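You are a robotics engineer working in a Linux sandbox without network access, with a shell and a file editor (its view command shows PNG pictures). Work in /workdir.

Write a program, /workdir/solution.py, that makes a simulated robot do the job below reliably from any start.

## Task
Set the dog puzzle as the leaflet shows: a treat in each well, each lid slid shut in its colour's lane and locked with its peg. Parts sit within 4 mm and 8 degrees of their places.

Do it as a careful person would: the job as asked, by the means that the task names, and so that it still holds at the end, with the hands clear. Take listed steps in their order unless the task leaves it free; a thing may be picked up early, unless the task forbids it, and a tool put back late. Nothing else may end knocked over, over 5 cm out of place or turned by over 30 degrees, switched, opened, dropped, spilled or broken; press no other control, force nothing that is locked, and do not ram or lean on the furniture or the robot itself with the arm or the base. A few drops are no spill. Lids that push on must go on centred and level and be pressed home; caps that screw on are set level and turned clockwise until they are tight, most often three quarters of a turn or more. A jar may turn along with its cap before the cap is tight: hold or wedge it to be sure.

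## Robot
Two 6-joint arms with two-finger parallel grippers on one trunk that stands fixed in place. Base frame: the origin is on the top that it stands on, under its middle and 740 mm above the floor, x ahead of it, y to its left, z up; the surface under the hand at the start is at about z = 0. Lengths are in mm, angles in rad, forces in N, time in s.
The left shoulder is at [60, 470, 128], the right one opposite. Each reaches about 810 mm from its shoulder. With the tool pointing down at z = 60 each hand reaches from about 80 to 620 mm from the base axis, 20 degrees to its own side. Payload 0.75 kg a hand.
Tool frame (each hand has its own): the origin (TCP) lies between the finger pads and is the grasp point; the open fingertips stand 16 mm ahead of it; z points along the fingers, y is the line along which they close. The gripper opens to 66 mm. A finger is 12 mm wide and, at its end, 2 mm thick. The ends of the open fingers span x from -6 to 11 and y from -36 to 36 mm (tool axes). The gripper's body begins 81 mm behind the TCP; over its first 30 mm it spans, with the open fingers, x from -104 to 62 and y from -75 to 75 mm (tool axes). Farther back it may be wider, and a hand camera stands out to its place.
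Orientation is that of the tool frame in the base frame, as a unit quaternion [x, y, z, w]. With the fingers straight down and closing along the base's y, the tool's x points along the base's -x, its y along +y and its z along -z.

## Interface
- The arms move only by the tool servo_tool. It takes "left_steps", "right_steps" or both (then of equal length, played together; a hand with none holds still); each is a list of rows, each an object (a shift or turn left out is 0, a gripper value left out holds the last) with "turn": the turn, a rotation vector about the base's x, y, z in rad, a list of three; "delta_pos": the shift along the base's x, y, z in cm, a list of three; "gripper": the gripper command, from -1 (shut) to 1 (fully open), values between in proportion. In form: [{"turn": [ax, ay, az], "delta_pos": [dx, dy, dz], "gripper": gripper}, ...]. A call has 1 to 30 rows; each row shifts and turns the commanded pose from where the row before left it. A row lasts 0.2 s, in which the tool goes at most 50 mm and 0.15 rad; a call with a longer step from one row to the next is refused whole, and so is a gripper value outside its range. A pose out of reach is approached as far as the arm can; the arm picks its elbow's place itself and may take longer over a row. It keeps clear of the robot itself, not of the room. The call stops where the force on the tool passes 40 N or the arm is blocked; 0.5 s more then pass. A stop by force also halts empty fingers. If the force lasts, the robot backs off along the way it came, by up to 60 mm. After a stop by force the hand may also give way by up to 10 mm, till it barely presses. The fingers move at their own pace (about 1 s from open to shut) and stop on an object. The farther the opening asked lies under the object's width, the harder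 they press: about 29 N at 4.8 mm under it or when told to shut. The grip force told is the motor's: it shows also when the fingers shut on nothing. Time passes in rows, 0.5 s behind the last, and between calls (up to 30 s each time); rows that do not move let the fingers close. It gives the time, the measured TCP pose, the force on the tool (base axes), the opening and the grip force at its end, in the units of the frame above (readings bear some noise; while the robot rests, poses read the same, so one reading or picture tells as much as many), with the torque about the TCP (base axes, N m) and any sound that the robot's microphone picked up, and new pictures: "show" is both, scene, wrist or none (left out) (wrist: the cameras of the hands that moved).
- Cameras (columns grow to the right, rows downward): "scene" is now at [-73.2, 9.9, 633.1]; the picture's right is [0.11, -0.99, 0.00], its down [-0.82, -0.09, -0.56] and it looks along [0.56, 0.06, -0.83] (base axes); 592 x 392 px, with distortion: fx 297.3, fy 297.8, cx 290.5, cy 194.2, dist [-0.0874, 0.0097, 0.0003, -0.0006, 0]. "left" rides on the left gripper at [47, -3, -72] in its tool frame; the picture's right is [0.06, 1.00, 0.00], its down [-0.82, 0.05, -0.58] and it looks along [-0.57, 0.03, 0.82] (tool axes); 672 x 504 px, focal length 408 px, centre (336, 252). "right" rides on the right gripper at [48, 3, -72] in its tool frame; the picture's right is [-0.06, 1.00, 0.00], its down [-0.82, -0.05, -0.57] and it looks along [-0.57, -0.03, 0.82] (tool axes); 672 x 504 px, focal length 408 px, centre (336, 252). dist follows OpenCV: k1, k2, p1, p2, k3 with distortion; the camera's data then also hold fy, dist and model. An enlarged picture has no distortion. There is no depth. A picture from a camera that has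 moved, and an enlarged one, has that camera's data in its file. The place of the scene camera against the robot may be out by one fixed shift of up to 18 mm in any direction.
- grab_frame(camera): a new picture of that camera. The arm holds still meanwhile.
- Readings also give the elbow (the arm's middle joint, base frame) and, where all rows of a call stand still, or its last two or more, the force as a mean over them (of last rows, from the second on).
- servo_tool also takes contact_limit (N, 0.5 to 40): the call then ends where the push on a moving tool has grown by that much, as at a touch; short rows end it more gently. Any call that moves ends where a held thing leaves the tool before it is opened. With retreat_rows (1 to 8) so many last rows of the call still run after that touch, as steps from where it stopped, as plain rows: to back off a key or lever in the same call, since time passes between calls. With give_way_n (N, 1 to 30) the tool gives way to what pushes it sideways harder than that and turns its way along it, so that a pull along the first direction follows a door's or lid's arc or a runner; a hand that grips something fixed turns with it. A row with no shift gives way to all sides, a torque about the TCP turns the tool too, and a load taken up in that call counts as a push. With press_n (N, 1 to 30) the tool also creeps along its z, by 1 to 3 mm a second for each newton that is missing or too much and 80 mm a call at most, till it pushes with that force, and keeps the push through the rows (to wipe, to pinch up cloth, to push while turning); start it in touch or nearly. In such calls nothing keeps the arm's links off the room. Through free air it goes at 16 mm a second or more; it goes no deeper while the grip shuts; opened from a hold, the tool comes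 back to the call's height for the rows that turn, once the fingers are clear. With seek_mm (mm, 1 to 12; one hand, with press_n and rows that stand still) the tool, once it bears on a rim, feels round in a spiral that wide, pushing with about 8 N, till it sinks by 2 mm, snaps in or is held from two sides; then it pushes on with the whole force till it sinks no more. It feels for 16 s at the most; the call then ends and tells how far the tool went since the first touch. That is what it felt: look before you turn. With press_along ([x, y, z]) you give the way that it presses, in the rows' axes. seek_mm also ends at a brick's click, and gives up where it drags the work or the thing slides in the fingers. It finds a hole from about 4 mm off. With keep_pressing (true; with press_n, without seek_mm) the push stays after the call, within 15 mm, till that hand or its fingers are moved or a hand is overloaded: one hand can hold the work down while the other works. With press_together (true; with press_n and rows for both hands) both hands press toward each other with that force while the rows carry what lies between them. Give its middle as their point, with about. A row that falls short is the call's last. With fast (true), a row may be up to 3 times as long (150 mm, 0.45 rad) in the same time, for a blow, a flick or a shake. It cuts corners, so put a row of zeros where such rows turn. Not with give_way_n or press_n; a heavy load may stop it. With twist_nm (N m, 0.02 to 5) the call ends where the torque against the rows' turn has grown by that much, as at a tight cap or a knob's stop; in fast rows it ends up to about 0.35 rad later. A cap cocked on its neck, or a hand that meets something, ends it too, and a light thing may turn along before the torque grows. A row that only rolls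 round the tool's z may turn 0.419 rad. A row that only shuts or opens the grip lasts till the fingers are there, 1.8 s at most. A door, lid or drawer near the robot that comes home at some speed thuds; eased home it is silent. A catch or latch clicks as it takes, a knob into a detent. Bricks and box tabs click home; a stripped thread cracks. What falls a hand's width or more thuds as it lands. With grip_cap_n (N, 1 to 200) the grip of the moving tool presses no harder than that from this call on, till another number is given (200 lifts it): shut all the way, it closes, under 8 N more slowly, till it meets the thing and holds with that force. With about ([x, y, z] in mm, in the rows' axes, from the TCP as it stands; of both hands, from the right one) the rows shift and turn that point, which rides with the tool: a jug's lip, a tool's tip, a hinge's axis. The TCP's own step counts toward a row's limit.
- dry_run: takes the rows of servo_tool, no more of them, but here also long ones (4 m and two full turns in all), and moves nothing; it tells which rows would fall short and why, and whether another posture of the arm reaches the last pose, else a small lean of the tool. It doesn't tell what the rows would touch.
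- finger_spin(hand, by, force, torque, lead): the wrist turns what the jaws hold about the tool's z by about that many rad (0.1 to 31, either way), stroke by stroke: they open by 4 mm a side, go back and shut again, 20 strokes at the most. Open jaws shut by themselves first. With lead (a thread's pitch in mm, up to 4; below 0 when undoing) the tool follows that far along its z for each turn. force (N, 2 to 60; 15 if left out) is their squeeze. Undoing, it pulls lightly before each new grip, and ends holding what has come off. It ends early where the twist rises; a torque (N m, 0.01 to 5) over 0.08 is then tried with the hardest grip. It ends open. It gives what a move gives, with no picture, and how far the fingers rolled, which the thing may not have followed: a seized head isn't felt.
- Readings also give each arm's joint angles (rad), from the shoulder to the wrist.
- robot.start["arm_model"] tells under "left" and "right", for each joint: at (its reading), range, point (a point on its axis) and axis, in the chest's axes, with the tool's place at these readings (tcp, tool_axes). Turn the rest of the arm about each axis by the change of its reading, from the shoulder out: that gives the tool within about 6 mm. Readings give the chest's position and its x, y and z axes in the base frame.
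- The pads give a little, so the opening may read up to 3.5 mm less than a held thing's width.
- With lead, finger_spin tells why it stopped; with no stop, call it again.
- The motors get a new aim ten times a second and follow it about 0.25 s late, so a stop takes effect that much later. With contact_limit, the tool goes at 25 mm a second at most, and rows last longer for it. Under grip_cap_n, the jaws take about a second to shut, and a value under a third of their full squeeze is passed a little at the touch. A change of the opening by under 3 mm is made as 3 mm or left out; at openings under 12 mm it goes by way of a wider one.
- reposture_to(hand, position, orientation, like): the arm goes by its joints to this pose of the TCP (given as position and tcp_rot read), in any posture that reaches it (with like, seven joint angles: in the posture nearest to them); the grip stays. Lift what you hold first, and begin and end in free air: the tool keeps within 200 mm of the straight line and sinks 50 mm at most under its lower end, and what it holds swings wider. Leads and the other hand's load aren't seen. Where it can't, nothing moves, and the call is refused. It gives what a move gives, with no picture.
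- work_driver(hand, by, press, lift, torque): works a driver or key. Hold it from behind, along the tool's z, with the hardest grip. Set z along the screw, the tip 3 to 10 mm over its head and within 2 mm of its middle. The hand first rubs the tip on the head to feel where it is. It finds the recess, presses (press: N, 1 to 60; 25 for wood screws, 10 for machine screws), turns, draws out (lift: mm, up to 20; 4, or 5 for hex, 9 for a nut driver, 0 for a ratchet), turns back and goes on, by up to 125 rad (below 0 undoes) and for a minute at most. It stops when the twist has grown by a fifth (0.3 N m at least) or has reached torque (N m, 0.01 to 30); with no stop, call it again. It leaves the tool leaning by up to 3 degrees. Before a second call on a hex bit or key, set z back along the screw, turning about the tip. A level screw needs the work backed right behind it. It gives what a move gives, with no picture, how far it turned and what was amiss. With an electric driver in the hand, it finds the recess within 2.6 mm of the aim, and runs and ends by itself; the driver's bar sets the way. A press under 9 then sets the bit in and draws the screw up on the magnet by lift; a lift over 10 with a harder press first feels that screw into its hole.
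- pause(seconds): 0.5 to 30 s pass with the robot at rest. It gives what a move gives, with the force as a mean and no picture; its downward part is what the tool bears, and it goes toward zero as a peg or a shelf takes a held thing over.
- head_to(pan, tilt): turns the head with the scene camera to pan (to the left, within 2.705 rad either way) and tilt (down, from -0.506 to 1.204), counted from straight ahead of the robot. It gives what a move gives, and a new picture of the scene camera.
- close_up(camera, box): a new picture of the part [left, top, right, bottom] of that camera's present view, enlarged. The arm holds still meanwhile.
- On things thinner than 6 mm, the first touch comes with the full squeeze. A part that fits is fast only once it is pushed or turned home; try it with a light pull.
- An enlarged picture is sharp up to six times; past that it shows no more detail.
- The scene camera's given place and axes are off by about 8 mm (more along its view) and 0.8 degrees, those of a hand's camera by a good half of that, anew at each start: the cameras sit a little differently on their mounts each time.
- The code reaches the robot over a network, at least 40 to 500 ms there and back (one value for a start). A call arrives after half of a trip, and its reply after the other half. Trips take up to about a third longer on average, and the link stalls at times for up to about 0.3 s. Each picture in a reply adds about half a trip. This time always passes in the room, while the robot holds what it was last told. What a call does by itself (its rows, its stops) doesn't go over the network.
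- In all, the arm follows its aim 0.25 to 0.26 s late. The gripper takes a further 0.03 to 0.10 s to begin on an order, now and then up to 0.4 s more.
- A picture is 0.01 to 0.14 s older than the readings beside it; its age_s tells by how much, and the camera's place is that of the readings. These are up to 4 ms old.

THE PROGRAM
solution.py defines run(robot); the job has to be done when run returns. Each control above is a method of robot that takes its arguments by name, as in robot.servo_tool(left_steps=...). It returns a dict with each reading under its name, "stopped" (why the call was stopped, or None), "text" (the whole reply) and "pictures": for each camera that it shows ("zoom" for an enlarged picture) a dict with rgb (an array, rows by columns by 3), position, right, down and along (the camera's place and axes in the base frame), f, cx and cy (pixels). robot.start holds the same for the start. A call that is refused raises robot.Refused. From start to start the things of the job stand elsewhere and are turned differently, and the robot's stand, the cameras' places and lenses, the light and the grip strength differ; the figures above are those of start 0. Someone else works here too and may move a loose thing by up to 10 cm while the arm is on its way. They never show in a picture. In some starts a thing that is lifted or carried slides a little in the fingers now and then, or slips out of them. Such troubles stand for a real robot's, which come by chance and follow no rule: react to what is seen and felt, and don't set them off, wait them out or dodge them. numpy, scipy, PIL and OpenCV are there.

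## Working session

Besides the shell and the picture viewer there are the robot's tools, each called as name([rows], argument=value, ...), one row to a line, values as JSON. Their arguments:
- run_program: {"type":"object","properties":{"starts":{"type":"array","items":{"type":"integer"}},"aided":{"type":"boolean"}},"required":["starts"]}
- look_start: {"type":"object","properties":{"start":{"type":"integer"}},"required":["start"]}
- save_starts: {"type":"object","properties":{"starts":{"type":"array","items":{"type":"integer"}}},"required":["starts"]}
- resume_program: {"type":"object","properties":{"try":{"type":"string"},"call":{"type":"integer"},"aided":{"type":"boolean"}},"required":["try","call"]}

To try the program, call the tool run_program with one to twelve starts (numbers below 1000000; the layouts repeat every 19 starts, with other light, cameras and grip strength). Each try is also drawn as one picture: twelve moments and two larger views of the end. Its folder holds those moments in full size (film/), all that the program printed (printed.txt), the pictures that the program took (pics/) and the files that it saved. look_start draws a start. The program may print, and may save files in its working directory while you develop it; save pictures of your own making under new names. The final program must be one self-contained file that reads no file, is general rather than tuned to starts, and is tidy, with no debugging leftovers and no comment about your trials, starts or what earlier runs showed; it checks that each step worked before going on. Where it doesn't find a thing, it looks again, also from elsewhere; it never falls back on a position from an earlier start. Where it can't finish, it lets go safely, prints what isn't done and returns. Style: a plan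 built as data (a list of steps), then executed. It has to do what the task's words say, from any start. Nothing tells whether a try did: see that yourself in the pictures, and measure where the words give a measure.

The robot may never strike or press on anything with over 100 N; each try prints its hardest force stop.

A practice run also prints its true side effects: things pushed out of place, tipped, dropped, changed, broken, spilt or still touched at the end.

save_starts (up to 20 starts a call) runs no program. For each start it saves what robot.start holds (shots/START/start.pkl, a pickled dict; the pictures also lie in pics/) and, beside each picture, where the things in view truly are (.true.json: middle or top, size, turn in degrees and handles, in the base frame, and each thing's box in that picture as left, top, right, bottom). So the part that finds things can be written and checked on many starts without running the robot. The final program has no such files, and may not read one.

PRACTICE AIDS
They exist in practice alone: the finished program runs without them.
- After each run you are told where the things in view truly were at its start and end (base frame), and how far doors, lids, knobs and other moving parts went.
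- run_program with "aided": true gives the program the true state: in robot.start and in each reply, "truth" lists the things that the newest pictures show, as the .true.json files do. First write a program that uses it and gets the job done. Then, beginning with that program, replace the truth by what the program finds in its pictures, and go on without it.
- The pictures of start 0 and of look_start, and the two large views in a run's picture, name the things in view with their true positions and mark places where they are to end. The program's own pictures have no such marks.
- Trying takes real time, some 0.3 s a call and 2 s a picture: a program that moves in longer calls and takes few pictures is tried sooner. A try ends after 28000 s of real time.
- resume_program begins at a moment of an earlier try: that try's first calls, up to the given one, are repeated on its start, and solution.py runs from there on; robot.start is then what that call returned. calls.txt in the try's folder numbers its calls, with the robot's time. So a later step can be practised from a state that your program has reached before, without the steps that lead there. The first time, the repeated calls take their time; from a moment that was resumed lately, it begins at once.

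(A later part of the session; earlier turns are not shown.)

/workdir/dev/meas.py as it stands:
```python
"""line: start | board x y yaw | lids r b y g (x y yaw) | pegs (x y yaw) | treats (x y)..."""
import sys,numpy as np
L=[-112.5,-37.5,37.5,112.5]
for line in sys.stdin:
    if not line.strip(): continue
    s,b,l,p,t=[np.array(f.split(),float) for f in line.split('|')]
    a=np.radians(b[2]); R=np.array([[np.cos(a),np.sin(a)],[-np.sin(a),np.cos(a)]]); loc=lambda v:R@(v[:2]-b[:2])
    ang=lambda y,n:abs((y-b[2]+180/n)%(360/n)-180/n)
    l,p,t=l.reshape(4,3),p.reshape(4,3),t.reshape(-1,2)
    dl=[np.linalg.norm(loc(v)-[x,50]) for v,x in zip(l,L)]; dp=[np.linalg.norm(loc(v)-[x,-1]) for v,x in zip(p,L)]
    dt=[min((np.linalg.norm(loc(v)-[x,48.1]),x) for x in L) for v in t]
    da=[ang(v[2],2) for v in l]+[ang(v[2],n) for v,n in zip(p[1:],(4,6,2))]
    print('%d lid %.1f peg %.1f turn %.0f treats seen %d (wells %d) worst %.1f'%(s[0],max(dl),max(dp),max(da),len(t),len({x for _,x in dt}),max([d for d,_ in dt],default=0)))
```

run_program(starts=[500,501,502,503,504,505,506,507,508,509,510,511])

```text
start 500: the program ran to its end; ended at 984 s after 599 calls; force stops 0; side effects: none; picture: runs/031_start500/film.png
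truly, at the start (base frame, mm): dog puzzle board middle [294.0, -10.0, 21.0], turned -90.0 degrees; dog treat middle [201.0, -269.0, 12.0], turned -80.0 degrees; red sliding lid middle [364.0, 205.0, 16.0], turned -47.0 degrees; round peg middle [433.0, 47.0, 26.0], turned -77.0 degrees; dog treat middle [212.0, -328.0, 12.0], turned -80.0 degrees; blue sliding lid middle [337.0, 303.0, 16.0], turned -162.0 degrees; square peg middle [152.0, 28.0, 26.0], turned -94.0 degrees; dog treat middle [260.0, -259.0, 12.0], turned -80.0 degrees; yellow sliding lid middle [213.0, 244.0, 16.0], turned -45.0 degrees; six-sided peg middle [119.0, -294.0, 26.0], turned -102.0 degrees; dog treat middle [271.0, -318.0, 12.0], turned -80.0 degrees; green sliding lid middle [233.0, 374.0, 16.0], turned -65.0 degrees; oval peg middle [139.0, 174.0, 26.0], turned 15.0 degrees; treat dish middle [236.0, -294.0, 4.0], turned -80.0 degrees; leaflet middle [594.0, -30.0, 133.0], turned -90.0 degrees
truly, at the end (base frame, mm): dog puzzle board middle [294.0, -10.0, 21.0], turned -90.0 degrees; red sliding lid middle [344.0, 102.0, 46.0], turned -90.0 degrees; round peg middle [293.0, 102.0, 36.0], turned -65.0 degrees; blue sliding lid middle [344.0, 28.0, 46.0], turned -90.0 degrees; square peg middle [293.0, 28.0, 36.0], turned -90.0 degrees; yellow sliding lid middle [344.0, -47.0, 46.0], turned -90.0 degrees; six-sided peg middle [293.0, -48.0, 36.0], turned -150.0 degrees; green sliding lid middle [344.0, -123.0, 46.0], turned -90.0 degrees; oval peg middle [293.0, -123.0, 36.0], turned -90.0 degrees; treat dish middle [236.0, -294.0, 4.0], turned -80.0 degrees
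The puzzle is set.

start 501: the program ran to its end; ended at 1104 s after 666 calls; force stops 0; side effects: none; picture: runs/031_start501/film.png
truly, at the start (base frame, mm): dog puzzle board middle [358.0, 104.0, 21.0], turned 176.0 degrees; dog treat middle [265.0, -191.0, 12.0], turned -87.0 degrees; red sliding lid middle [396.0, 451.0, 16.0], turned 11.0 degrees; round peg middle [517.0, -146.0, 26.0], turned 109.0 degrees; dog treat middle [269.0, -251.0, 12.0], turned -87.0 degrees; blue sliding lid middle [173.0, 313.0, 16.0], turned -21.0 degrees; square peg middle [124.0, 223.0, 26.0], turned 174.0 degrees; dog treat middle [325.0, -188.0, 12.0], turned -87.0 degrees; yellow sliding lid middle [220.0, 445.0, 16.0], turned 75.0 degrees; six-sided peg middle [430.0, -57.0, 26.0], turned 84.0 degrees; dog treat middle [328.0, -248.0, 12.0], turned -87.0 degrees; green sliding lid middle [578.0, 324.0, 16.0], turned -27.0 degrees; oval peg middle [320.0, -58.0, 26.0], turned 147.0 degrees; treat dish middle [297.0, -220.0, 4.0], turned -87.0 degrees; leaflet middle [653.0, 39.0, 133.0], turned -91.0 degrees
truly, at the end (base frame, mm): dog puzzle board middle [358.0, 104.0, 21.0], turned 176.0 degrees; red sliding lid middle [466.0, 46.0, 46.0], turned -4.0 degrees; round peg middle [471.0, 97.0, 36.0], turned -162.0 degrees; blue sliding lid middle [393.0, 51.0, 46.0], turned -4.0 degrees; square peg middle [395.0, 103.0, 36.0], turned -94.0 degrees; yellow sliding lid middle [318.0, 56.0, 46.0], turned 176.0 degrees; six-sided peg middle [321.0, 107.0, 36.0], turned 116.0 degrees; green sliding lid middle [242.0, 62.0, 46.0], turned 176.0 degrees; oval peg middle [246.0, 112.0, 36.0], turned -4.0 degrees; treat dish middle [297.0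, -220.0, 4.0], turned -87.0 degrees
The puzzle is set.

start 502: the program ran to its end; ended at 1152 s after 607 calls; force stops 0; side effects: none; picture: runs/031_start502/film.png
truly, at the start (base frame, mm): dog puzzle board middle [347.0, -80.0, 21.0], turned 15.0 degrees; dog treat middle [344.0, -338.0, 12.0], turned -81.0 degrees; red sliding lid middle [374.0, 366.0, 16.0], turned -41.0 degrees; round peg middle [119.0, -220.0, 26.0], turned 95.0 degrees; dog treat middle [354.0, -397.0, 12.0], turned -81.0 degrees; blue sliding lid middle [435.0, 178.0, 16.0], turned -69.0 degrees; square peg middle [85.0, 164.0, 26.0], turned -120.0 degrees; dog treat middle [404.0, -329.0, 12.0], turned -81.0 degrees; yellow sliding lid middle [190.0, 148.0, 16.0], turned -158.0 degrees; six-sided peg middle [123.0, -44.0, 26.0], turned -174.0 degrees; dog treat middle [413.0, -388.0, 12.0], turned -81.0 degrees; green sliding lid middle [313.0, 123.0, 16.0], turned 7.0 degrees; oval peg middle [392.0, 250.0, 26.0], turned 61.0 degrees; treat dish middle [379.0, -363.0, 4.0], turned -81.0 degrees; leaflet middle [667.0, -62.0, 133.0], turned -88.0 degrees
truly, at the end (base frame, mm): dog puzzle board middle [347.0, -80.0, 21.0], turned 15.0 degrees; dog treat middle [298.0, -43.0, 18.0], turned -174.0 degrees; red sliding lid middle [226.0, -60.0, 46.0], turned 15.0 degrees; round peg middle [238.0, -110.0, 36.0], turned 35.0 degrees; dog treat middle [443.0, -6.0, 18.0], turned -84.0 degrees; blue sliding lid middle [298.0, -42.0, 46.0], turned 15.0 degrees; square peg middle [310.0, -90.0, 36.0], turned 14.0 degrees; yellow sliding lid middle [371.0, -23.0, 46.0], turned -165.0 degrees; six-sided peg middle [383.0, -72.0, 36.0], turned 75.0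 degrees; dog treat middle [371.0, -24.0, 18.0], turned -90.0 degrees; green sliding lid middle [442.0, -4.0, 46.0], turned -165.0 degrees; oval peg middle [456.0, -53.0, 36.0], turned -165.0 degrees; treat dish middle [379.0, -363.0, 4.0], turned -81.0 degrees
While trying to lay the blue lid into its lane: the blue lid is not where it was.
The puzzle is set.

start 503: the program ran to its end; ended at 1012 s after 669 calls; force stops 0; side effects: none; picture: runs/031_start503/film.png
truly, at the start (base frame, mm): dog puzzle board middle [361.0, -124.0, 21.0], turned -179.0 degrees; dog treat middle [363.0, -334.0, 12.0], turned -99.0 degrees; red sliding lid middle [359.0, 201.0, 16.0], turned 98.0 degrees; round peg middle [132.0, -110.0, 26.0], turned -86.0 degrees; dog treat middle [353.0, -393.0, 12.0], turned -99.0 degrees; blue sliding lid middle [579.0, 169.0, 16.0], turned -101.0 degrees; square peg middle [345.0, 97.0, 26.0], turned -111.0 degrees; dog treat middle [422.0, -344.0, 12.0], turned -99.0 degrees; yellow sliding lid middle [467.0, 46.0, 16.0], turned -72.0 degrees; six-sided peg middle [238.0, -332.0, 26.0], turned 112.0 degrees; dog treat middle [412.0, -403.0, 12.0], turned -99.0 degrees; green sliding lid middle [253.0, 82.0, 16.0], turned -126.0 degrees; oval peg middle [307.0, 291.0, 26.0], turned 6.0 degrees; treat dish middle [388.0, -368.0, 4.0], turned -99.0 degrees; leaflet middle [664.0, -125.0, 133.0], turned -88.0 degrees
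truly, at the end (base frame, mm): dog puzzle board middle [361.0, -124.0, 21.0], turned -179.0 degrees; red sliding lid middle [476.0, -172.0, 46.0], turned 1.0 degrees; round peg middle [474.0, -120.0, 36.0], turned -142.0 degrees; dog treat middle [324.0, -173.0, 18.0], turned 141.0 degrees; blue sliding lid middle [399.0, -173.0, 46.0], turned -179.0 degrees; square peg middle [399.0, -122.0, 36.0], turned -89.0 degrees; yellow sliding lid middle [324.0, -175.0, 46.0], turned 1.0 degrees; six-sided peg middle [323.0, -124.0, 36.0], turned 61.0 degrees; dog treat middle [250.0, -176.0, 18.0], turned 8.0 degrees; green sliding lid middle [249.0, -177.0, 46.0], turned 1.0 degrees; oval peg middle [249.0, -125.0, 36.0], turned 2.0 degrees; treat dish middle [388.0, -368.0, 4.0], turned -99.0 degrees
While trying to lay the yellow lid into its lane: the yellow lid is not where it was.
The puzzle is set.

start 504: the program ran to its end; ended at 930 s after 594 calls; force stops 0; side effects: none; picture: runs/031_start504/film.png
truly, at the start (base frame, mm): dog puzzle board middle [310.0, -34.0, 21.0], turned -89.0 degrees; dog treat middle [281.0, -303.0, 12.0], turned -81.0 degrees; red sliding lid middle [280.0, 184.0, 16.0], turned 4.0 degrees; round peg middle [189.0, -291.0, 26.0], turned -19.0 degrees; dog treat middle [290.0, -362.0, 12.0], turned -81.0 degrees; blue sliding lid middle [-12.0, 257.0, 16.0], turned 8.0 degrees; square peg middle [441.0, 137.0, 26.0], turned -80.0 degrees; dog treat middle [340.0, -294.0, 12.0], turned -81.0 degrees; yellow sliding lid middle [445.0, 261.0, 16.0], turned -77.0 degrees; six-sided peg middle [476.0, -142.0, 26.0], turned 167.0 degrees; dog treat middle [350.0, -353.0, 12.0], turned -81.0 degrees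; green sliding lid middle [138.0, 94.0, 16.0], turned -77.0 degrees; oval peg middle [442.0, 26.0, 26.0], turned -70.0 degrees; treat dish middle [315.0, -328.0, 4.0], turned -81.0 degrees; leaflet middle [615.0, 17.0, 133.0], turned -88.0 degrees
truly, at the end (base frame, mm): dog puzzle board middle [310.0, -34.0, 21.0], turned -89.0 degrees; red sliding lid middle [359.0, 79.0, 46.0], turned 91.0 degrees; round peg middle [307.0, 78.0, 36.0], turned 119.0 degrees; blue sliding lid middle [360.0, 3.0, 46.0], turned -89.0 degrees; square peg middle [308.0, 3.0, 36.0], turned -90.0 degrees; yellow sliding lid middle [360.0, -71.0, 46.0], turned -89.0 degrees; six-sided peg middle [309.0, -72.0, 36.0], turned 151.0 degrees; green sliding lid middle [361.0, -145.0, 46.0], turned -89.0 degrees; oval peg middle [311.0, -147.0, 36.0], turned -89.0 degrees; treat dish middle [315.0, -328.0, 4.0], turned -81.0 degrees
The puzzle is set.

start 505: the program ran to its end; ended at 1039 s after 567 calls; force stops 0; side effects: none; picture: runs/031_start505/film.png
truly, at the start (base frame, mm): dog puzzle board middle [360.0, -49.0, 21.0], turned -88.0 degrees; dog treat middle [354.0, -340.0, 12.0], turned -85.0 degrees; red sliding lid middle [116.0, -17.0, 16.0], turned 48.0 degrees; round peg middle [270.0, -376.0, 26.0], turned -54.0 degrees; dog treat middle [360.0, -400.0, 12.0], turned -85.0 degrees; blue sliding lid middle [291.0, 211.0, 16.0], turned 61.0 degrees; square peg middle [216.0, 76.0, 26.0], turned -104.0 degrees; dog treat middle [414.0, -335.0, 12.0], turned -85.0 degrees; yellow sliding lid middle [147.0, 296.0, 16.0], turned 68.0 degrees; six-sided peg middle [520.0, -304.0, 26.0], turned 81.0 degrees; dog treat middle [419.0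, -394.0, 12.0], turned -85.0 degrees; green sliding lid middle [501.0, -28.0, 16.0], turned 6.0 degrees; oval peg middle [175.0, -169.0, 26.0], turned 143.0 degrees; treat dish middle [387.0, -367.0, 4.0], turned -85.0 degrees
truly, at the end (base frame, mm): dog puzzle board middle [360.0, -49.0, 21.0], turned -88.0 degrees; red sliding lid middle [406.0, 65.0, 46.0], turned 92.0 degrees; round peg middle [355.0, 63.0, 36.0], turned 115.0 degrees; blue sliding lid middle [409.0, -9.0, 46.0], turned -88.0 degrees; square peg middle [358.0, -11.0, 36.0], turned 2.0 degrees; yellow sliding lid middle [411.0, -85.0, 46.0], turned -88.0 degrees; six-sided peg middle [360.0, -86.0, 36.0], turned 153.0 degrees; green sliding lid middle [414.0, -160.0, 46.0], turned 92.0 degrees; oval peg middle [363.0, -162.0, 36.0], turned -88.0 degrees; treat dish middle [387.0, -367.0, 4.0], turned -85.0 degrees
The puzzle is set.

start 506: the program ran to its end; ended at 928 s after 551 calls; force stops 0; side effects: none; picture: runs/031_start506/film.png
truly, at the start (base frame, mm): dog puzzle board middle [172.0, 13.0, 21.0], turned 91.0 degrees; dog treat middle [301.0, -215.0, 12.0], turned -118.0 degrees; red sliding lid middle [368.0, 35.0, 16.0], turned -94.0 degrees; round peg middle [415.0, -116.0, 26.0], turned -133.0 degrees; dog treat middle [273.0, -268.0, 12.0], turned -118.0 degrees; blue sliding lid middle [130.0, 301.0, 16.0], turned -85.0 degrees; square peg middle [437.0, 180.0, 26.0], turned -43.0 degrees; dog treat middle [354.0, -243.0, 12.0], turned -118.0 degrees; yellow sliding lid middle [428.0, 350.0, 16.0], turned -24.0 degrees; six-sided peg middle [481.0, -251.0, 26.0], turned 34.0 degrees; dog treat middle [326.0, -296.0, 12.0], turned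 -118.0 degrees; green sliding lid middle [332.0, 203.0, 16.0], turned -88.0 degrees; oval peg middle [309.0, 326.0, 26.0], turned -115.0 degrees; treat dish middle [313.0, -256.0, 4.0], turned -118.0 degrees; leaflet middle [668.0, 12.0, 133.0], turned -89.0 degrees
truly, at the end (base frame, mm): dog puzzle board middle [172.0, 13.0, 21.0], turned 91.0 degrees; dog treat middle [125.0, -100.0, 18.0], turned -133.0 degrees; red sliding lid middle [123.0, -100.0, 46.0], turned -89.0 degrees; round peg middle [174.0, -99.0, 36.0], turned -124.0 degrees; dog treat middle [123.0, -26.0, 18.0], turned -161.0 degrees; blue sliding lid middle [122.0, -26.0, 46.0], turned 91.0 degrees; square peg middle [173.0, -24.0, 36.0], turned -179.0 degrees; dog treat middle [123.0, 50.0, 18.0], turned -116.0 degrees; yellow sliding lid middle [121.0, 50.0, 46.0], turned -89.0 degrees; six-sided peg middle [172.0, 51.0, 36.0], turned 151.0 degrees; dog treat middle [122.0, 124.0, 18.0], turned -58.0 degrees; green sliding lid middle [120.0, 125.0, 46.0], turned -89.0 degrees; oval peg middle [171.0, 126.0, 36.0], turned -89.0 degrees; treat dish middle [313.0, -255.0, 4.0], turned -118.0 degrees
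While trying to lay the red lid into its lane: the red lid does not sit right.
The puzzle is set.

start 507: the program ran to its end; ended at 940 s after 602 calls; force stops 0; side effects: none; picture: runs/031_start507/film.png
truly, at the start (base frame, mm): dog puzzle board middle [320.0, -99.0, 21.0], turned 8.0 degrees; dog treat middle [385.0, -311.0, 12.0], turned -92.0 degrees; red sliding lid middle [240.0, 117.0, 16.0], turned -47.0 degrees; round peg middle [289.0, -359.0, 26.0], turned -25.0 degrees; dog treat middle [383.0, -371.0, 12.0], turned -92.0 degrees; blue sliding lid middle [399.0, 163.0, 16.0], turned -29.0 degrees; square peg middle [80.0, 26.0, 26.0], turned -20.0 degrees; dog treat middle [445.0, -313.0, 12.0], turned -92.0 degrees; yellow sliding lid middle [293.0, 395.0, 16.0], turned -86.0 degrees; six-sided peg middle [520.0, -275.0, 26.0], turned -178.0 degrees; dog treat middle [443.0, -373.0, 12.0], turned -92.0 degrees; green sliding lid middle [149.0, 315.0, 16.0], turned 64.0 degrees; oval peg middle [406.0, 81.0, 26.0], turned -127.0 degrees; treat dish middle [414.0, -342.0, 4.0], turned -92.0 degrees; leaflet middle [653.0, -127.0, 133.0], turned -92.0 degrees
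truly, at the end (base frame, mm): dog puzzle board middle [320.0, -99.0, 21.0], turned 8.0 degrees; dog treat middle [203.0, -68.0, 18.0], turned 5.0 degrees; red sliding lid middle [202.0, -66.0, 46.0], turned -172.0 degrees; round peg middle [209.0, -116.0, 36.0], turned -42.0 degrees; dog treat middle [350.0, -47.0, 18.0], turned -37.0 degrees; blue sliding lid middle [276.0, -55.0, 46.0], turned 8.0 degrees; square peg middle [283.0, -106.0, 36.0], turned 98.0 degrees; dog treat middle [277.0, -57.0, 18.0], turned 35.0 degrees; yellow sliding lid middle [350.0, -44.0, 46.0], turned -172.0 degrees; six-sided peg middle [358.0, -95.0, 36.0], turned 128.0 degrees; dog treat middle [425.0, -37.0, 18.0], turned 69.0 degrees; green sliding lid middle [425.0, -33.0, 46.0], turned 8.0 degrees; oval peg middle [432.0, -84.0, 36.0], turned -172.0 degrees; treat dish middle [414.0, -342.0, 4.0], turned -92.0 degrees
The puzzle is set.

start 508: the program ran to its end; ended at 950 s after 610 calls; force stops 0; side effects: none; picture: runs/031_start508/film.png
truly, at the start (base frame, mm): dog puzzle board middle [323.0, -36.0, 21.0], turned -94.0 degrees; dog treat middle [246.0, -295.0, 12.0], turned -91.0 degrees; red sliding lid middle [510.0, 284.0, 16.0], turned 174.0 degrees; round peg middle [184.0, -137.0, 26.0], turned -77.0 degrees; dog treat middle [245.0, -355.0, 12.0], turned -91.0 degrees; blue sliding lid middle [116.0, 32.0, 16.0], turned 33.0 degrees; square peg middle [401.0, 217.0, 26.0], turned -69.0 degrees; dog treat middle [306.0, -296.0, 12.0], turned -91.0 degrees; yellow sliding lid middle [503.0, 82.0, 16.0], turned -34.0 degrees; six-sided peg middle [512.0, -143.0, 26.0], turned -156.0 degrees; dog treat middle [305.0, -356.0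, 12.0], turned -91.0 degrees; green sliding lid middle [412.0, 366.0, 16.0], turned 98.0 degrees; oval peg middle [313.0, 178.0, 26.0], turned 63.0 degrees; treat dish middle [276.0, -326.0, 4.0], turned -91.0 degrees; leaflet middle [658.0, -31.0, 133.0], turned -91.0 degrees
truly, at the end (base frame, mm): dog puzzle board middle [323.0, -36.0, 21.0], turned -94.0 degrees; red sliding lid middle [381.0, 72.0, 46.0], turned 86.0 degrees; round peg middle [331.0, 77.0, 36.0], turned -80.0 degrees; blue sliding lid middle [375.0, -2.0, 46.0], turned -94.0 degrees; square peg middle [324.0, 1.0, 36.0], turned -5.0 degrees; yellow sliding lid middle [370.0, -77.0, 46.0], turned -94.0 degrees; six-sided peg middle [319.0, -72.0, 36.0], turned -34.0 degrees; green sliding lid middle [364.0, -152.0, 46.0], turned -94.0 degrees; oval peg middle [313.0, -148.0, 36.0], turned 85.0 degrees; treat dish middle [276.0, -326.0, 4.0], turned -91.0 degrees
The puzzle is set.

start 509: the program ran to its end; ended at 1181 s after 624 calls; force stops 0; side effects: none; picture: runs/031_start509/film.png
truly, at the start (base frame, mm): dog puzzle board middle [409.0, 5.0, 21.0], turned 84.0 degrees; dog treat middle [315.0, -298.0, 12.0], turned -77.0 degrees; red sliding lid middle [242.0, 203.0, 16.0], turned -69.0 degrees; round peg middle [204.0, -359.0, 26.0], turned 97.0 degrees; dog treat middle [328.0, -356.0, 12.0], turned -77.0 degrees; blue sliding lid middle [164.0, 110.0, 16.0], turned -106.0 degrees; square peg middle [195.0, -21.0, 26.0], turned -103.0 degrees; dog treat middle [373.0, -284.0, 12.0], turned -77.0 degrees; yellow sliding lid middle [351.0, 294.0, 16.0], turned 95.0 degrees; six-sided peg middle [514.0, -296.0, 26.0], turned 160.0 degrees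; dog treat middle [387.0, -342.0, 12.0], turned -77.0 degrees; green sliding lid middle [140.0, 263.0, 16.0], turned -32.0 degrees; oval peg middle [502.0, 357.0, 26.0], turned -64.0 degrees; treat dish middle [351.0, -320.0, 4.0], turned -77.0 degrees; leaflet middle [645.0, 27.0, 133.0], turned -93.0 degrees
truly, at the end (base frame, mm): dog puzzle board middle [409.0, 5.0, 21.0], turned 84.0 degrees; red sliding lid middle [347.0, -101.0, 46.0], turned 84.0 degrees; round peg middle [398.0, -106.0, 36.0], turned -133.0 degrees; blue sliding lid middle [355.0, -26.0, 46.0], turned -96.0 degrees; square peg middle [405.0, -32.0, 36.0], turned -96.0 degrees; yellow sliding lid middle [363.0, 47.0, 46.0], turned 84.0 degrees; six-sided peg middle [413.0, 42.0, 36.0], turned -156.0 degrees; green sliding lid middle [371.0, 123.0, 46.0], turned -96.0 degrees; oval peg middle [422.0, 117.0, 36.0], turned -96.0 degrees; treat dish middle [351.0, -320.0, 4.0], turned -77.0 degrees
The puzzle is set.

start 510: the program ran to its end; ended at 960 s after 605 calls; force stops 0; side effects: none; picture: runs/031_start510/film.png
truly, at the start (base frame, mm): dog puzzle board middle [359.0, 36.0, 21.0], turned 73.0 degrees; dog treat middle [392.0, -231.0, 12.0], turned -71.0 degrees; red sliding lid middle [406.0, 338.0, 16.0], turned -77.0 degrees; round peg middle [303.0, -182.0, 26.0], turned 106.0 degrees; dog treat middle [412.0, -288.0, 12.0], turned -71.0 degrees; blue sliding lid middle [160.0, 342.0, 16.0], turned 71.0 degrees; square peg middle [113.0, 171.0, 26.0], turned 146.0 degrees; dog treat middle [449.0, -212.0, 12.0], turned -71.0 degrees; yellow sliding lid middle [314.0, 448.0, 16.0], turned 113.0 degrees; six-sided peg middle [116.0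, -125.0, 26.0], turned -58.0 degrees; dog treat middle [469.0, -268.0, 12.0], turned -71.0 degrees; green sliding lid middle [258.0, 349.0, 16.0], turned 149.0 degrees; oval peg middle [353.0, 251.0, 26.0], turned 172.0 degrees; treat dish middle [430.0, -250.0, 4.0], turned -71.0 degrees; leaflet middle [608.0, 68.0, 133.0], turned -91.0 degrees
truly, at the end (base frame, mm): dog puzzle board middle [359.0, 36.0, 21.0], turned 73.0 degrees; red sliding lid middle [279.0, -57.0, 46.0], turned -107.0 degrees; round peg middle [328.0, -72.0, 36.0], turned -120.0 degrees; dog treat middle [344.0, 157.0, 18.0], turned 48.0 degrees; blue sliding lid middle [300.0, 15.0, 46.0], turned -107.0 degrees; square peg middle [348.0, 0.0, 36.0], turned -17.0 degrees; yellow sliding lid middle [321.0, 85.0, 46.0], turned 73.0 degrees; six-sided peg middle [370.0, 72.0, 36.0], turned 13.0 degrees; green sliding lid middle [343.0, 158.0, 46.0], turned -107.0 degrees; oval peg middle [392.0, 144.0, 36.0], turned 73.0 degrees; treat dish middle [430.0, -250.0, 4.0], turned -71.0 degrees
While trying to lay the green lid into its lane: the green lid is not where it was.
The puzzle is set.

start 511: the program ran to its end; ended at 1313 s after 610 calls; force stops 0; side effects: none; picture: runs/031_start511/film.png
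truly, at the start (base frame, mm): dog puzzle board middle [341.0, -11.0, 21.0], turned 4.0 degrees; dog treat middle [307.0, -289.0, 12.0], turned -103.0 degrees; red sliding lid middle [344.0, 206.0, 16.0], turned 160.0 degrees; round peg middle [188.0, -175.0, 26.0], turned -147.0 degrees; dog treat middle [293.0, -347.0, 12.0], turned -103.0 degrees; blue sliding lid middle [430.0, 293.0, 16.0], turned 155.0 degrees; square peg middle [470.0, 158.0, 26.0], turned -74.0 degrees; dog treat middle [365.0, -303.0, 12.0], turned -103.0 degrees; yellow sliding lid middle [161.0, 322.0, 16.0], turned -23.0 degrees; six-sided peg middle [323.0, -199.0, 26.0], turned -63.0 degrees; dog treat middle [352.0, -361.0, 12.0], turned -103.0 degrees; green sliding lid middle [249.0, 345.0, 16.0], turned -12.0 degrees; oval peg middle [301.0, 129.0, 26.0], turned 121.0 degrees; treat dish middle [329.0, -325.0, 4.0], turned -103.0 degrees; leaflet middle [628.0, -57.0, 133.0], turned -89.0 degrees
truly, at the end (base frame, mm): dog puzzle board middle [341.0, -11.0, 21.0], turned 4.0 degrees; dog treat middle [227.0, 33.0, 18.0], turned 138.0 degrees; red sliding lid middle [227.0, 32.0, 46.0], turned -176.0 degrees; round peg middle [229.0, -19.0, 36.0], turned 141.0 degrees; blue sliding lid middle [302.0, 37.0, 46.0], turned -176.0 degrees; square peg middle [304.0, -14.0, 36.0], turned -86.0 degrees; dog treat middle [300.0, 35.0, 18.0], turned 48.0 degrees; yellow sliding lid middle [377.0, 42.0, 46.0], turned -176.0 degrees; six-sided peg middle [378.0, -9.0, 36.0], turned -56.0 degrees; green sliding lid middle [451.0, 47.0, 46.0], turned -176.0 degrees; oval peg middle [454.0, -4.0, 36.0], turned 4.0 degrees; treat dish middle [329.0, -325.0, 4.0], turned -103.0 degrees
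The puzzle is set.
```

```bash
cd /workdir
python dev/meas.py <<'EOF'
500|294 -10 -90|344 102 -90 344 28 -90 344 -47 -90 344 -123 -90|293 102 0 293 28 -90 293 -48 -150 293 -123 -90|
501|358 104 176|466 46 -4 393 51 -4 318 56 176 242 62 176|471 97 0 395 103 -94 321 107 116 246 112 -4|
502|347 -80 15|226 -60 15 298 -42 15 371 -23 -165 442 -4 -165|238 -110 0 310 -90 14 383 -72 75 456 -53 -165|298 -43 443 -6 371 -24
503|361 -124 -179|476 -172 1 399 -173 -179 324 -175 1 249 -177 1|474 -120 0 399 -122 -89 323 -124 61 249 -125 2|324 -173 250 -176
504|310 -34 -89|359 79 91 360 3 -89 360 -71 -89 361 -145 -89|307 78 0 308 3 -90 309 -72 151 311 -147 -89|
505|360 -49 -88|406 65 92 409 -9 -88 411 -85 -88 414 -160 92|355 63 0 358 -11 2 360 -86 153 363 -162 -88|
506|172 13 91|123 -100 -89 122 -26 91 121 50 -89 120 125 -89|174 -99 0 173 -24 -179 172 51 151 171 126 -89|125 -100 123 -26 123 50 122 124
507|320 -99 8|202 -66 -172 276 -55 8 350 -44 -172 425 -33 8|209 -116 0 283 -106 98 358 -95 128 432 -84 -172|203 -68 350 -47 277 -57 425 -37
508|323 -36 -94|381 72 86 375 -2 -94 370 -77 -94 364 -152 -94|331 77 0 324 1 -5 319 -72 -34 313 -148 85|
509|409 5 84|347 -101 84 355 -26 -96 363 47 84 371 123 -96|398 -106 0 405 -32 -96 413 42 -156 422 117 -96|
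510|359 36 73|279 -57 -107 300 15 -107 321 85 73 343 158 -107|328 -72 0 348 0 -17 370 72 13 392 144 73|344 157
511|341 -11 4|227 32 -176 302 37 -176 377 42 -176 451 47 -176|229 -19 0 304 -14 -86 378 -9 -56 454 -4 4|227 33 300 35
EOF
cat dev/hook.py; grep -n -i -m1 -A26 "insert" runs/021_start119/dbg.txt | cut -c1-190
```

```text
500 lid 0.5 peg 0.5 turn 0 treats seen 0 (wells 0) worst 0.0
501 lid 1.2 peg 0.9 turn 0 treats seen 0 (wells 0) worst 0.0
502 lid 1.6 peg 1.2 turn 1 treats seen 3 (wells 3) worst 1.6
503 lid 1.6 peg 1.2 turn 1 treats seen 2 (wells 2) worst 2.0
504 lid 1.5 peg 0.8 turn 1 treats seen 0 (wells 0) worst 0.0
505 lid 0.8 peg 0.6 turn 1 treats seen 0 (wells 0) worst 0.0
506 lid 1.0 peg 1.1 turn 0 treats seen 4 (wells 4) worst 1.7
507 lid 1.0 peg 0.8 turn 0 treats seen 4 (wells 4) worst 1.5
508 lid 1.1 peg 1.4 turn 1 treats seen 0 (wells 0) worst 0.0
509 lid 1.1 peg 1.1 turn 0 treats seen 0 (wells 0) worst 0.0
510 lid 1.9 peg 1.1 turn 0 treats seen 1 (wells 1) worst 2.0
511 lid 2.1 peg 0.9 turn 0 treats seen 2 (wells 2) worst 4.2


# ================= dev hook =================
import pickle as _pk, traceback as _tb, os as _os
CASES = []
LOG, DBG, _S = [], [], {'t': 0, 'truth': {}, 'fits': [], 'n': 0, 'ov': {}}
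def dbg(*a): DBG.append('%4d %4.0f ' % (_S['n'], _S['t']) + ' '.join(str(x) for x in a))
def _f(v, d=1): return '(' + ' '.join('%.*f' % (d, x) for x in np.ravel(v)) + ')'
class _Logged:
    def __init__(s, r):
        s._r = r; s.Refused = r.Refused; s.start = r.start; s._log('start', {}, r.start)
    def _log(s, name, k, o):
        o = dict(o); _S['t'] = o.get('t', _S['t']); _S['n'] = len(LOG)
        if o.get('pictures') and 'truth' in o: _S['truth'] = o['truth']
        o['pictures'] = {c: dict(p, rgb=None) for c, p in o.get('pictures', {}).items()}
        LOG.append((name, k, o))
        if name == 'dry_run': dbg('dry', o['text'][:200].replace('\n', ' '))
    def __getattr__(s, name):
        def call(**k):
            if _S['t'] > 3600: raise RuntimeError('dev time cap')
            o = getattr(s._r, name)(**k); s._log(name, k, o); return o
        return call
def _truth(shape, pose):
    key = 'board' if shape is None else 'dog treat' if shape is TREAT else COLOUR_NAMES[shape.colour] + ' sl' if shape.kind == 'lid' else {RED: 'round', BLUE: 'square', YELLOW: 'six', GREEN: 'oval'}[shape.colour]
    T = [shift(*t['centre'][:2], t['foot_top_z'][0]) @ turn(2, t['yaw'] * DEG) for t in _S['truth'] if key in t['name']]
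    return min(T, key=lambda t: norm(t[:3, 3] - pose[:3, 3])) if T else None
def _err(shape, pose):
    if pose is None: return 'None'
    T = _truth(shape, pose); k = shape.symmetry if shape else 1
    return _f(pose[:3, 3]) + ' h%.1f t%.1f' % (heading(pose) / DEG, tilt(pose) / DEG) + ('' if T is None else ' err' + _f((pose - T)[:3, 3]) + '%.1f' % (wrap((heading(pose) - heading(T)) * k) / k / DEG))
def _draw(view, outline, fit, tag):
    im = _S['ov'].get(_S['n'])
    im = np.clip(view.image, 0, 255).astype(np.uint8)[..., ::-1].copy() if im is None else cv2.imdecode(im, 1)
    px = view.project(transform(fit.pose, outline(view, fit.pose)[0]))
    for u, k in zip(px, view.shows(px)):
        if k: cv2.circle(im, tuple(np.rint(u).astype(int).tolist()), 1, (0, 255, 0) if outline == BOARD.outline else (255, 0, 255), -1)
    cv2.putText(im, '%d %s %d/%d' % (_S['n'], tag, fit.matched, fit.expected), (4, 16 if outline == BOARD.outline else 34), 0, 0.55, (255, 255, 255), 2)
    _S['ov'][_S['n']] = cv2.imencode('.jpg', im, [cv2.IMWRITE_JPEG_QUALITY, 88])[1]
def _wrap(owner, name, after=None, before=None):
    g = globals(); f = g.get(name) if owner is None else getattr(owner, name, None)
    if f is None: return
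    def w(*a, **k):
        if before: before(*a, **k)
        r = None
        try:
            r = f(*a, **k); return r
        except Setback as e:
            if not getattr(e, 'seen', 0): e.seen = 1; dbg('SETBACK', name, e)
            raise
        finally:
            try:
                if after: after(r, *a, **k)
            except Exception as e: dbg('hookerr', name, repr(e))
    if owner is None: g[name] = w
    else: setattr(owner, name, w)
def _fs():
    F = _S['fits']; F = F if len(F) < 5 else [F[0], max(F, key=lambda f: f.share)]; s = ' '.join('%d/%d' % (f.matched, f.expected) for f in F); _S['fits'] = []; return s
def _best(r, view, shape, poses, cov):
    _S['fits'].append(r)
    if 'last' not in _S or r.share > _S['last'][2].share: _S['last'] = (view, part_outline(shape), r, str(shape))
    CASES.append(dict(n=_S['n'], shape=str(shape), poses=np.array(poses), cov=cov, board=view.board, hidden=cv2.imencode('.png', view.hidden)[1], pose=r.pose, matched=r.matched, expected=r.expected))
def _part_done(tag):
    if 'last' in _S: _draw(*_S.pop('last'))
    return tag + ' ' + _fs()
_wrap(None, 'fit_part', _best)
_wrap(None, 'fit_board', lambda r, view, *a, **k: (dbg('fit_board', r.matched, r.expected), _draw(view, BOARD.outline, r, 'board') if r.share > .3 else 0))
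_wrap(None, 'fit_fingers', lambda r, *a: dbg('fingers %.2f' % r.share))
_wrap(None, 'fit_edges', lambda r, view, outline, *a: _S.setdefault('bf', []).append(r) if outline == BOARD.outline else 0)
_wrap(None, 'calibrate', lambda r, arms, s, b: dbg('cal', len(s), 'chi %.1f' % r[2], _f(r[0][s[-1].arm][:6]), _err(None, r[1])))
def _wb(r, w, arm, view, *a, **k):
    F = _S['bf']; _draw(view, BOARD.outline, F[0], 'board'); dbg('  board', ' '.join('%d/%d' % (f.matched, f.expected) for f in F), _err(None, w.board))
_wrap(World, 'watch_board', _wb, lambda *a, **k: _S.update(bf=[]))
_wrap(World, 'watch_load', lambda r, w, p, *a, **k: dbg(_part_done('  load'), 'pad', _f(transform(p.hold, PAD)), 'lean %.1f side %.1f' % (np.arctan2(p.hold[2, 0], -p.hold[2, 2]) / DEG, p.hold[2, 1] / DEG), _err(p.shape, p.arm.pose @ inverse(p.hold))))
def _ws(r, w, arm, p, *a, **k):
    s = _part_done('  part')
    if p.pose is None or w.floor(p.pose[:3, 3]) == 0: return dbg(s, _err(p.shape, p.pose))
    B, T, seat = _truth(None, w.board), _truth(p.shape, p.pose), inverse(w.board) @ p.pose
    dbg(s, 'seat', _f(seat[:3, 3]), 'h%.1f t%.1f' % (heading(seat) / DEG, tilt(seat) / DEG), '' if B is None or T is None else 'true' + _f((inverse(B) @ T)[:3, 3]))
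_wrap(World, 'locate', _ws)
def _route(r, arm, goal, balls, solids):
    g = clearances(arm.true_pose(arm.kinematics.joints(np.array([arm.read, *arm.route(r)])), arm.errors), balls, solids).min(-1)
    if g.min() < min(g[0], g[-1], 12) - 3 or g.min() < -4: dbg('    ROUTE tight', arm.side, len(r), _f([g[0], g.min(), g[-1]]))
_wrap(None, 'find_route', _route)
_wrap(World, 'find_parts', lambda r, w, *a, **k: [dbg('  leaflet', None if w.leaflet is None else _f(w.leaflet[:2, 3], 0))] + [dbg('  found', p.shape, _err(p.shape, p.pose)) for p in w.parts if p.seat is None and not p.arm])
_wrap(World, 'find_board', lambda r, w: dbg('  scene board', _err(None, w.board)))
_wrap(World, 'search', lambda r, w, p: dbg('  search', p.shape, _err(p.shape, p.pose)))
def _gl(r, arm, goal, tip=PAD, *a, **k):
    dbg('    glide', ' '.join(_f(x) for x in _S['tr']).replace('-0.0', '0.0'), 'z%.0f' % transform(goal, tip)[2], 'F' + _f(arm.reply[arm.side + '_contact_force'], 0)); _S['goal'] = None
_wrap(Arm, 'glide', _gl, lambda arm, goal, tip=PAD, *a, **k: _S.update(goal=(goal, tip), tr=[arm.lack(goal, tip)]))
_wrap(Arm, 'nudge', lambda r, arm, *a, **k: _S['tr'].append(np.r_[arm.lack(*_S['goal']), arm.force[2]]) if _S.get('goal') else 0)
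_wrap(Arm, 'grip', lambda r, arm, o, *a: dbg('    grip %.1f -> %.1f' % (o, arm.opening), arm.reply[arm.side + '_gripper_force']))
_wrap(Job, 'plan_pick', lambda r, j, p, s: r and dbg('  plan', r[0].side, 'lean %.0f' % (np.arctan2(r[1][2, 0], -r[1][2, 2]) / DEG), 'span %.0f' % norm(r[0].kinematics.wrist(p.pose @ r[1]))))
for _n in ('set_part', 'slide_lid'): _wrap(Job, _n, None, lambda j, s: dbg('STEP', s.text))
for _n in ('stand_aside', 'recover', 'insert', 'review'): _wrap(Job, _n, None, lambda *a, _n=_n, **k: dbg(' ', _n))
_run = run
def run(robot):
    try:
        _run(_Logged(robot))
    except Exception:
        print('CRASH', _tb.format_exc()); dbg('CRASH', _tb.format_exc())
    finally:
        open('dbg.txt', 'w').write('\n'.join(DBG) + '\n')
        _pk.dump(_S['ov'], open('ov.pkl', 'wb'))
        _pk.dump(CASES, open('cases.pkl', 'wb'))
        _pk.dump(LOG, open('log.pkl', 'wb'))
63:  75  153   insert
64-  77  157   load 91/101 94/101 pad (0.8 -1.4 9.3) lean -9.3 side 0.1 (288.5 94.9 95.1) h149.6 t2.5
65-  77  157   board 312/342 171/248 170/315 (245.4 -11.4 0.5) h-90.0 t0.1
66-  78  158     glide (5.2 6.2 -19.7) (-0.8 -1.6 -5.7 2.7) z75 F(1 -1 3)
67-  81  162     glide (-0.8 -1.6 -32.7) (-1.3 -1.7 -11.5 3.0) (-0.3 0.7 -3.7 3.4) (0.5 -0.3 -0.4 3.1) z48 F(-0 -2 3)
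68-  82  162   load 96/101 96/101 pad (0.8 -1.3 9.4) lean -9.0 side 0.2 (293.1 101.4 48.8) h150.6 t1.7
69-  82  162   board 209/271 142/206 140/219 (245.6 -10.8 1.1) h-89.9 t0.1
70-  85  166     glide (0.4 0.5 -21.5) (-0.7 -1.4 -13.4 2.9) (-2.1 0.1 -6.0 3.1) (-0.7 -0.5 0.6 3.0) z27 F(2 -1 3)
71-  85  166     glide (-0.7 -0.5 0.6) z27 F(2 -1 3)
72-  86  167     grip 31.6 -> 31.7 0.1
73-  89  170   board 458/498 253/366 282/530 (245.5 -10.9 0.7) h-90.0 t0.0
74-  89  170   part 58/109 64/109 seat (-113.3 48.6 10.0) h0.5 t0.0 
75-  89  170 STEP put a treat into the blue lane's well
76-  89  170   plan right lean -10 span 280
77-  92  178   part 88/91 88/91 (302.9 -301.2 6.0) h-1.4 t0.0
78-  92  178   plan right lean -10 span 280
79-  96  184     glide (0.5 0.7 -55.4) (2.5 1.7 -29.0 3.2) (0.0 -1.3 -11.0 4.2) (-0.4 0.4 -3.2 3.8) z36 F(2 0 4)
80-  97  184   part 123/160 131/160 (303.7 -300.9 4.6) h1.4 t0.0
81-  98  186     glide (0.3 0.6 -8.5) (0.9 0.5 -0.6 4.7) z31 F(2 1 5)
82- 101  189     glide (0.9 0.5 -14.6) (-0.5 -0.5 -4.2 3.0) (-0.8 -0.7 -0.4 3.4) (-0.1 -0.1 -0.1 2.1) z17 F(2 3 2)
83- 102  190     grip 0.0 -> 24.7 4.1
84- 104  193   load 93/104 93/104 pad (-1.0 -0.5 11.6) lean -10.0 side -0.1 (305.7 -300.5 82.1) h-2.0 t0.8
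85- 104  193   insert
86- 106  198   load 88/104 88/104 pad (-1.0 -0.6 11.8) lean -9.9 side -0.1 (297.7 24.5 80.9) h59.4 t1.3
87- 106  198   board 128/146 93/187 62/101 (244.8 -11.5 1.0) h-90.1 t0.0
88- 106  198     glide (-4.6 1.4 -4.9) z76 F(-8 -13 -2)
89- 108  200     glide (-4.6 1.4 -31.9) (0.2 1.3 -10.4 2.3) (-0.7 -0.5 -2.8 3.4) z49 F(2 2 3)
```

```bash
cd /workdir; md5sum solution.py dev/final_031.py; wc -l solution.py src/*; ls runs | tail -15
```

```text
3d86c5bc4cf95b36376692667d6259a3  solution.py
3d86c5bc4cf95b36376692667d6259a3  dev/final_031.py
  1975 solution.py
    14 src/00_head.py
   145 src/10_geometry.py
   167 src/20_models.py
   324 src/30_vision.py
   100 src/35_finding.py
   245 src/40_arm.py
   176 src/50_planner.py
   352 src/60_world.py
   452 src/70_job.py
  3950 total
030_start210
030_start405
030_start430
031_start500
031_start501
031_start502
031_start503
031_start504
031_start505
031_start506
031_start507
031_start508
031_start509
031_start510
031_start511
```

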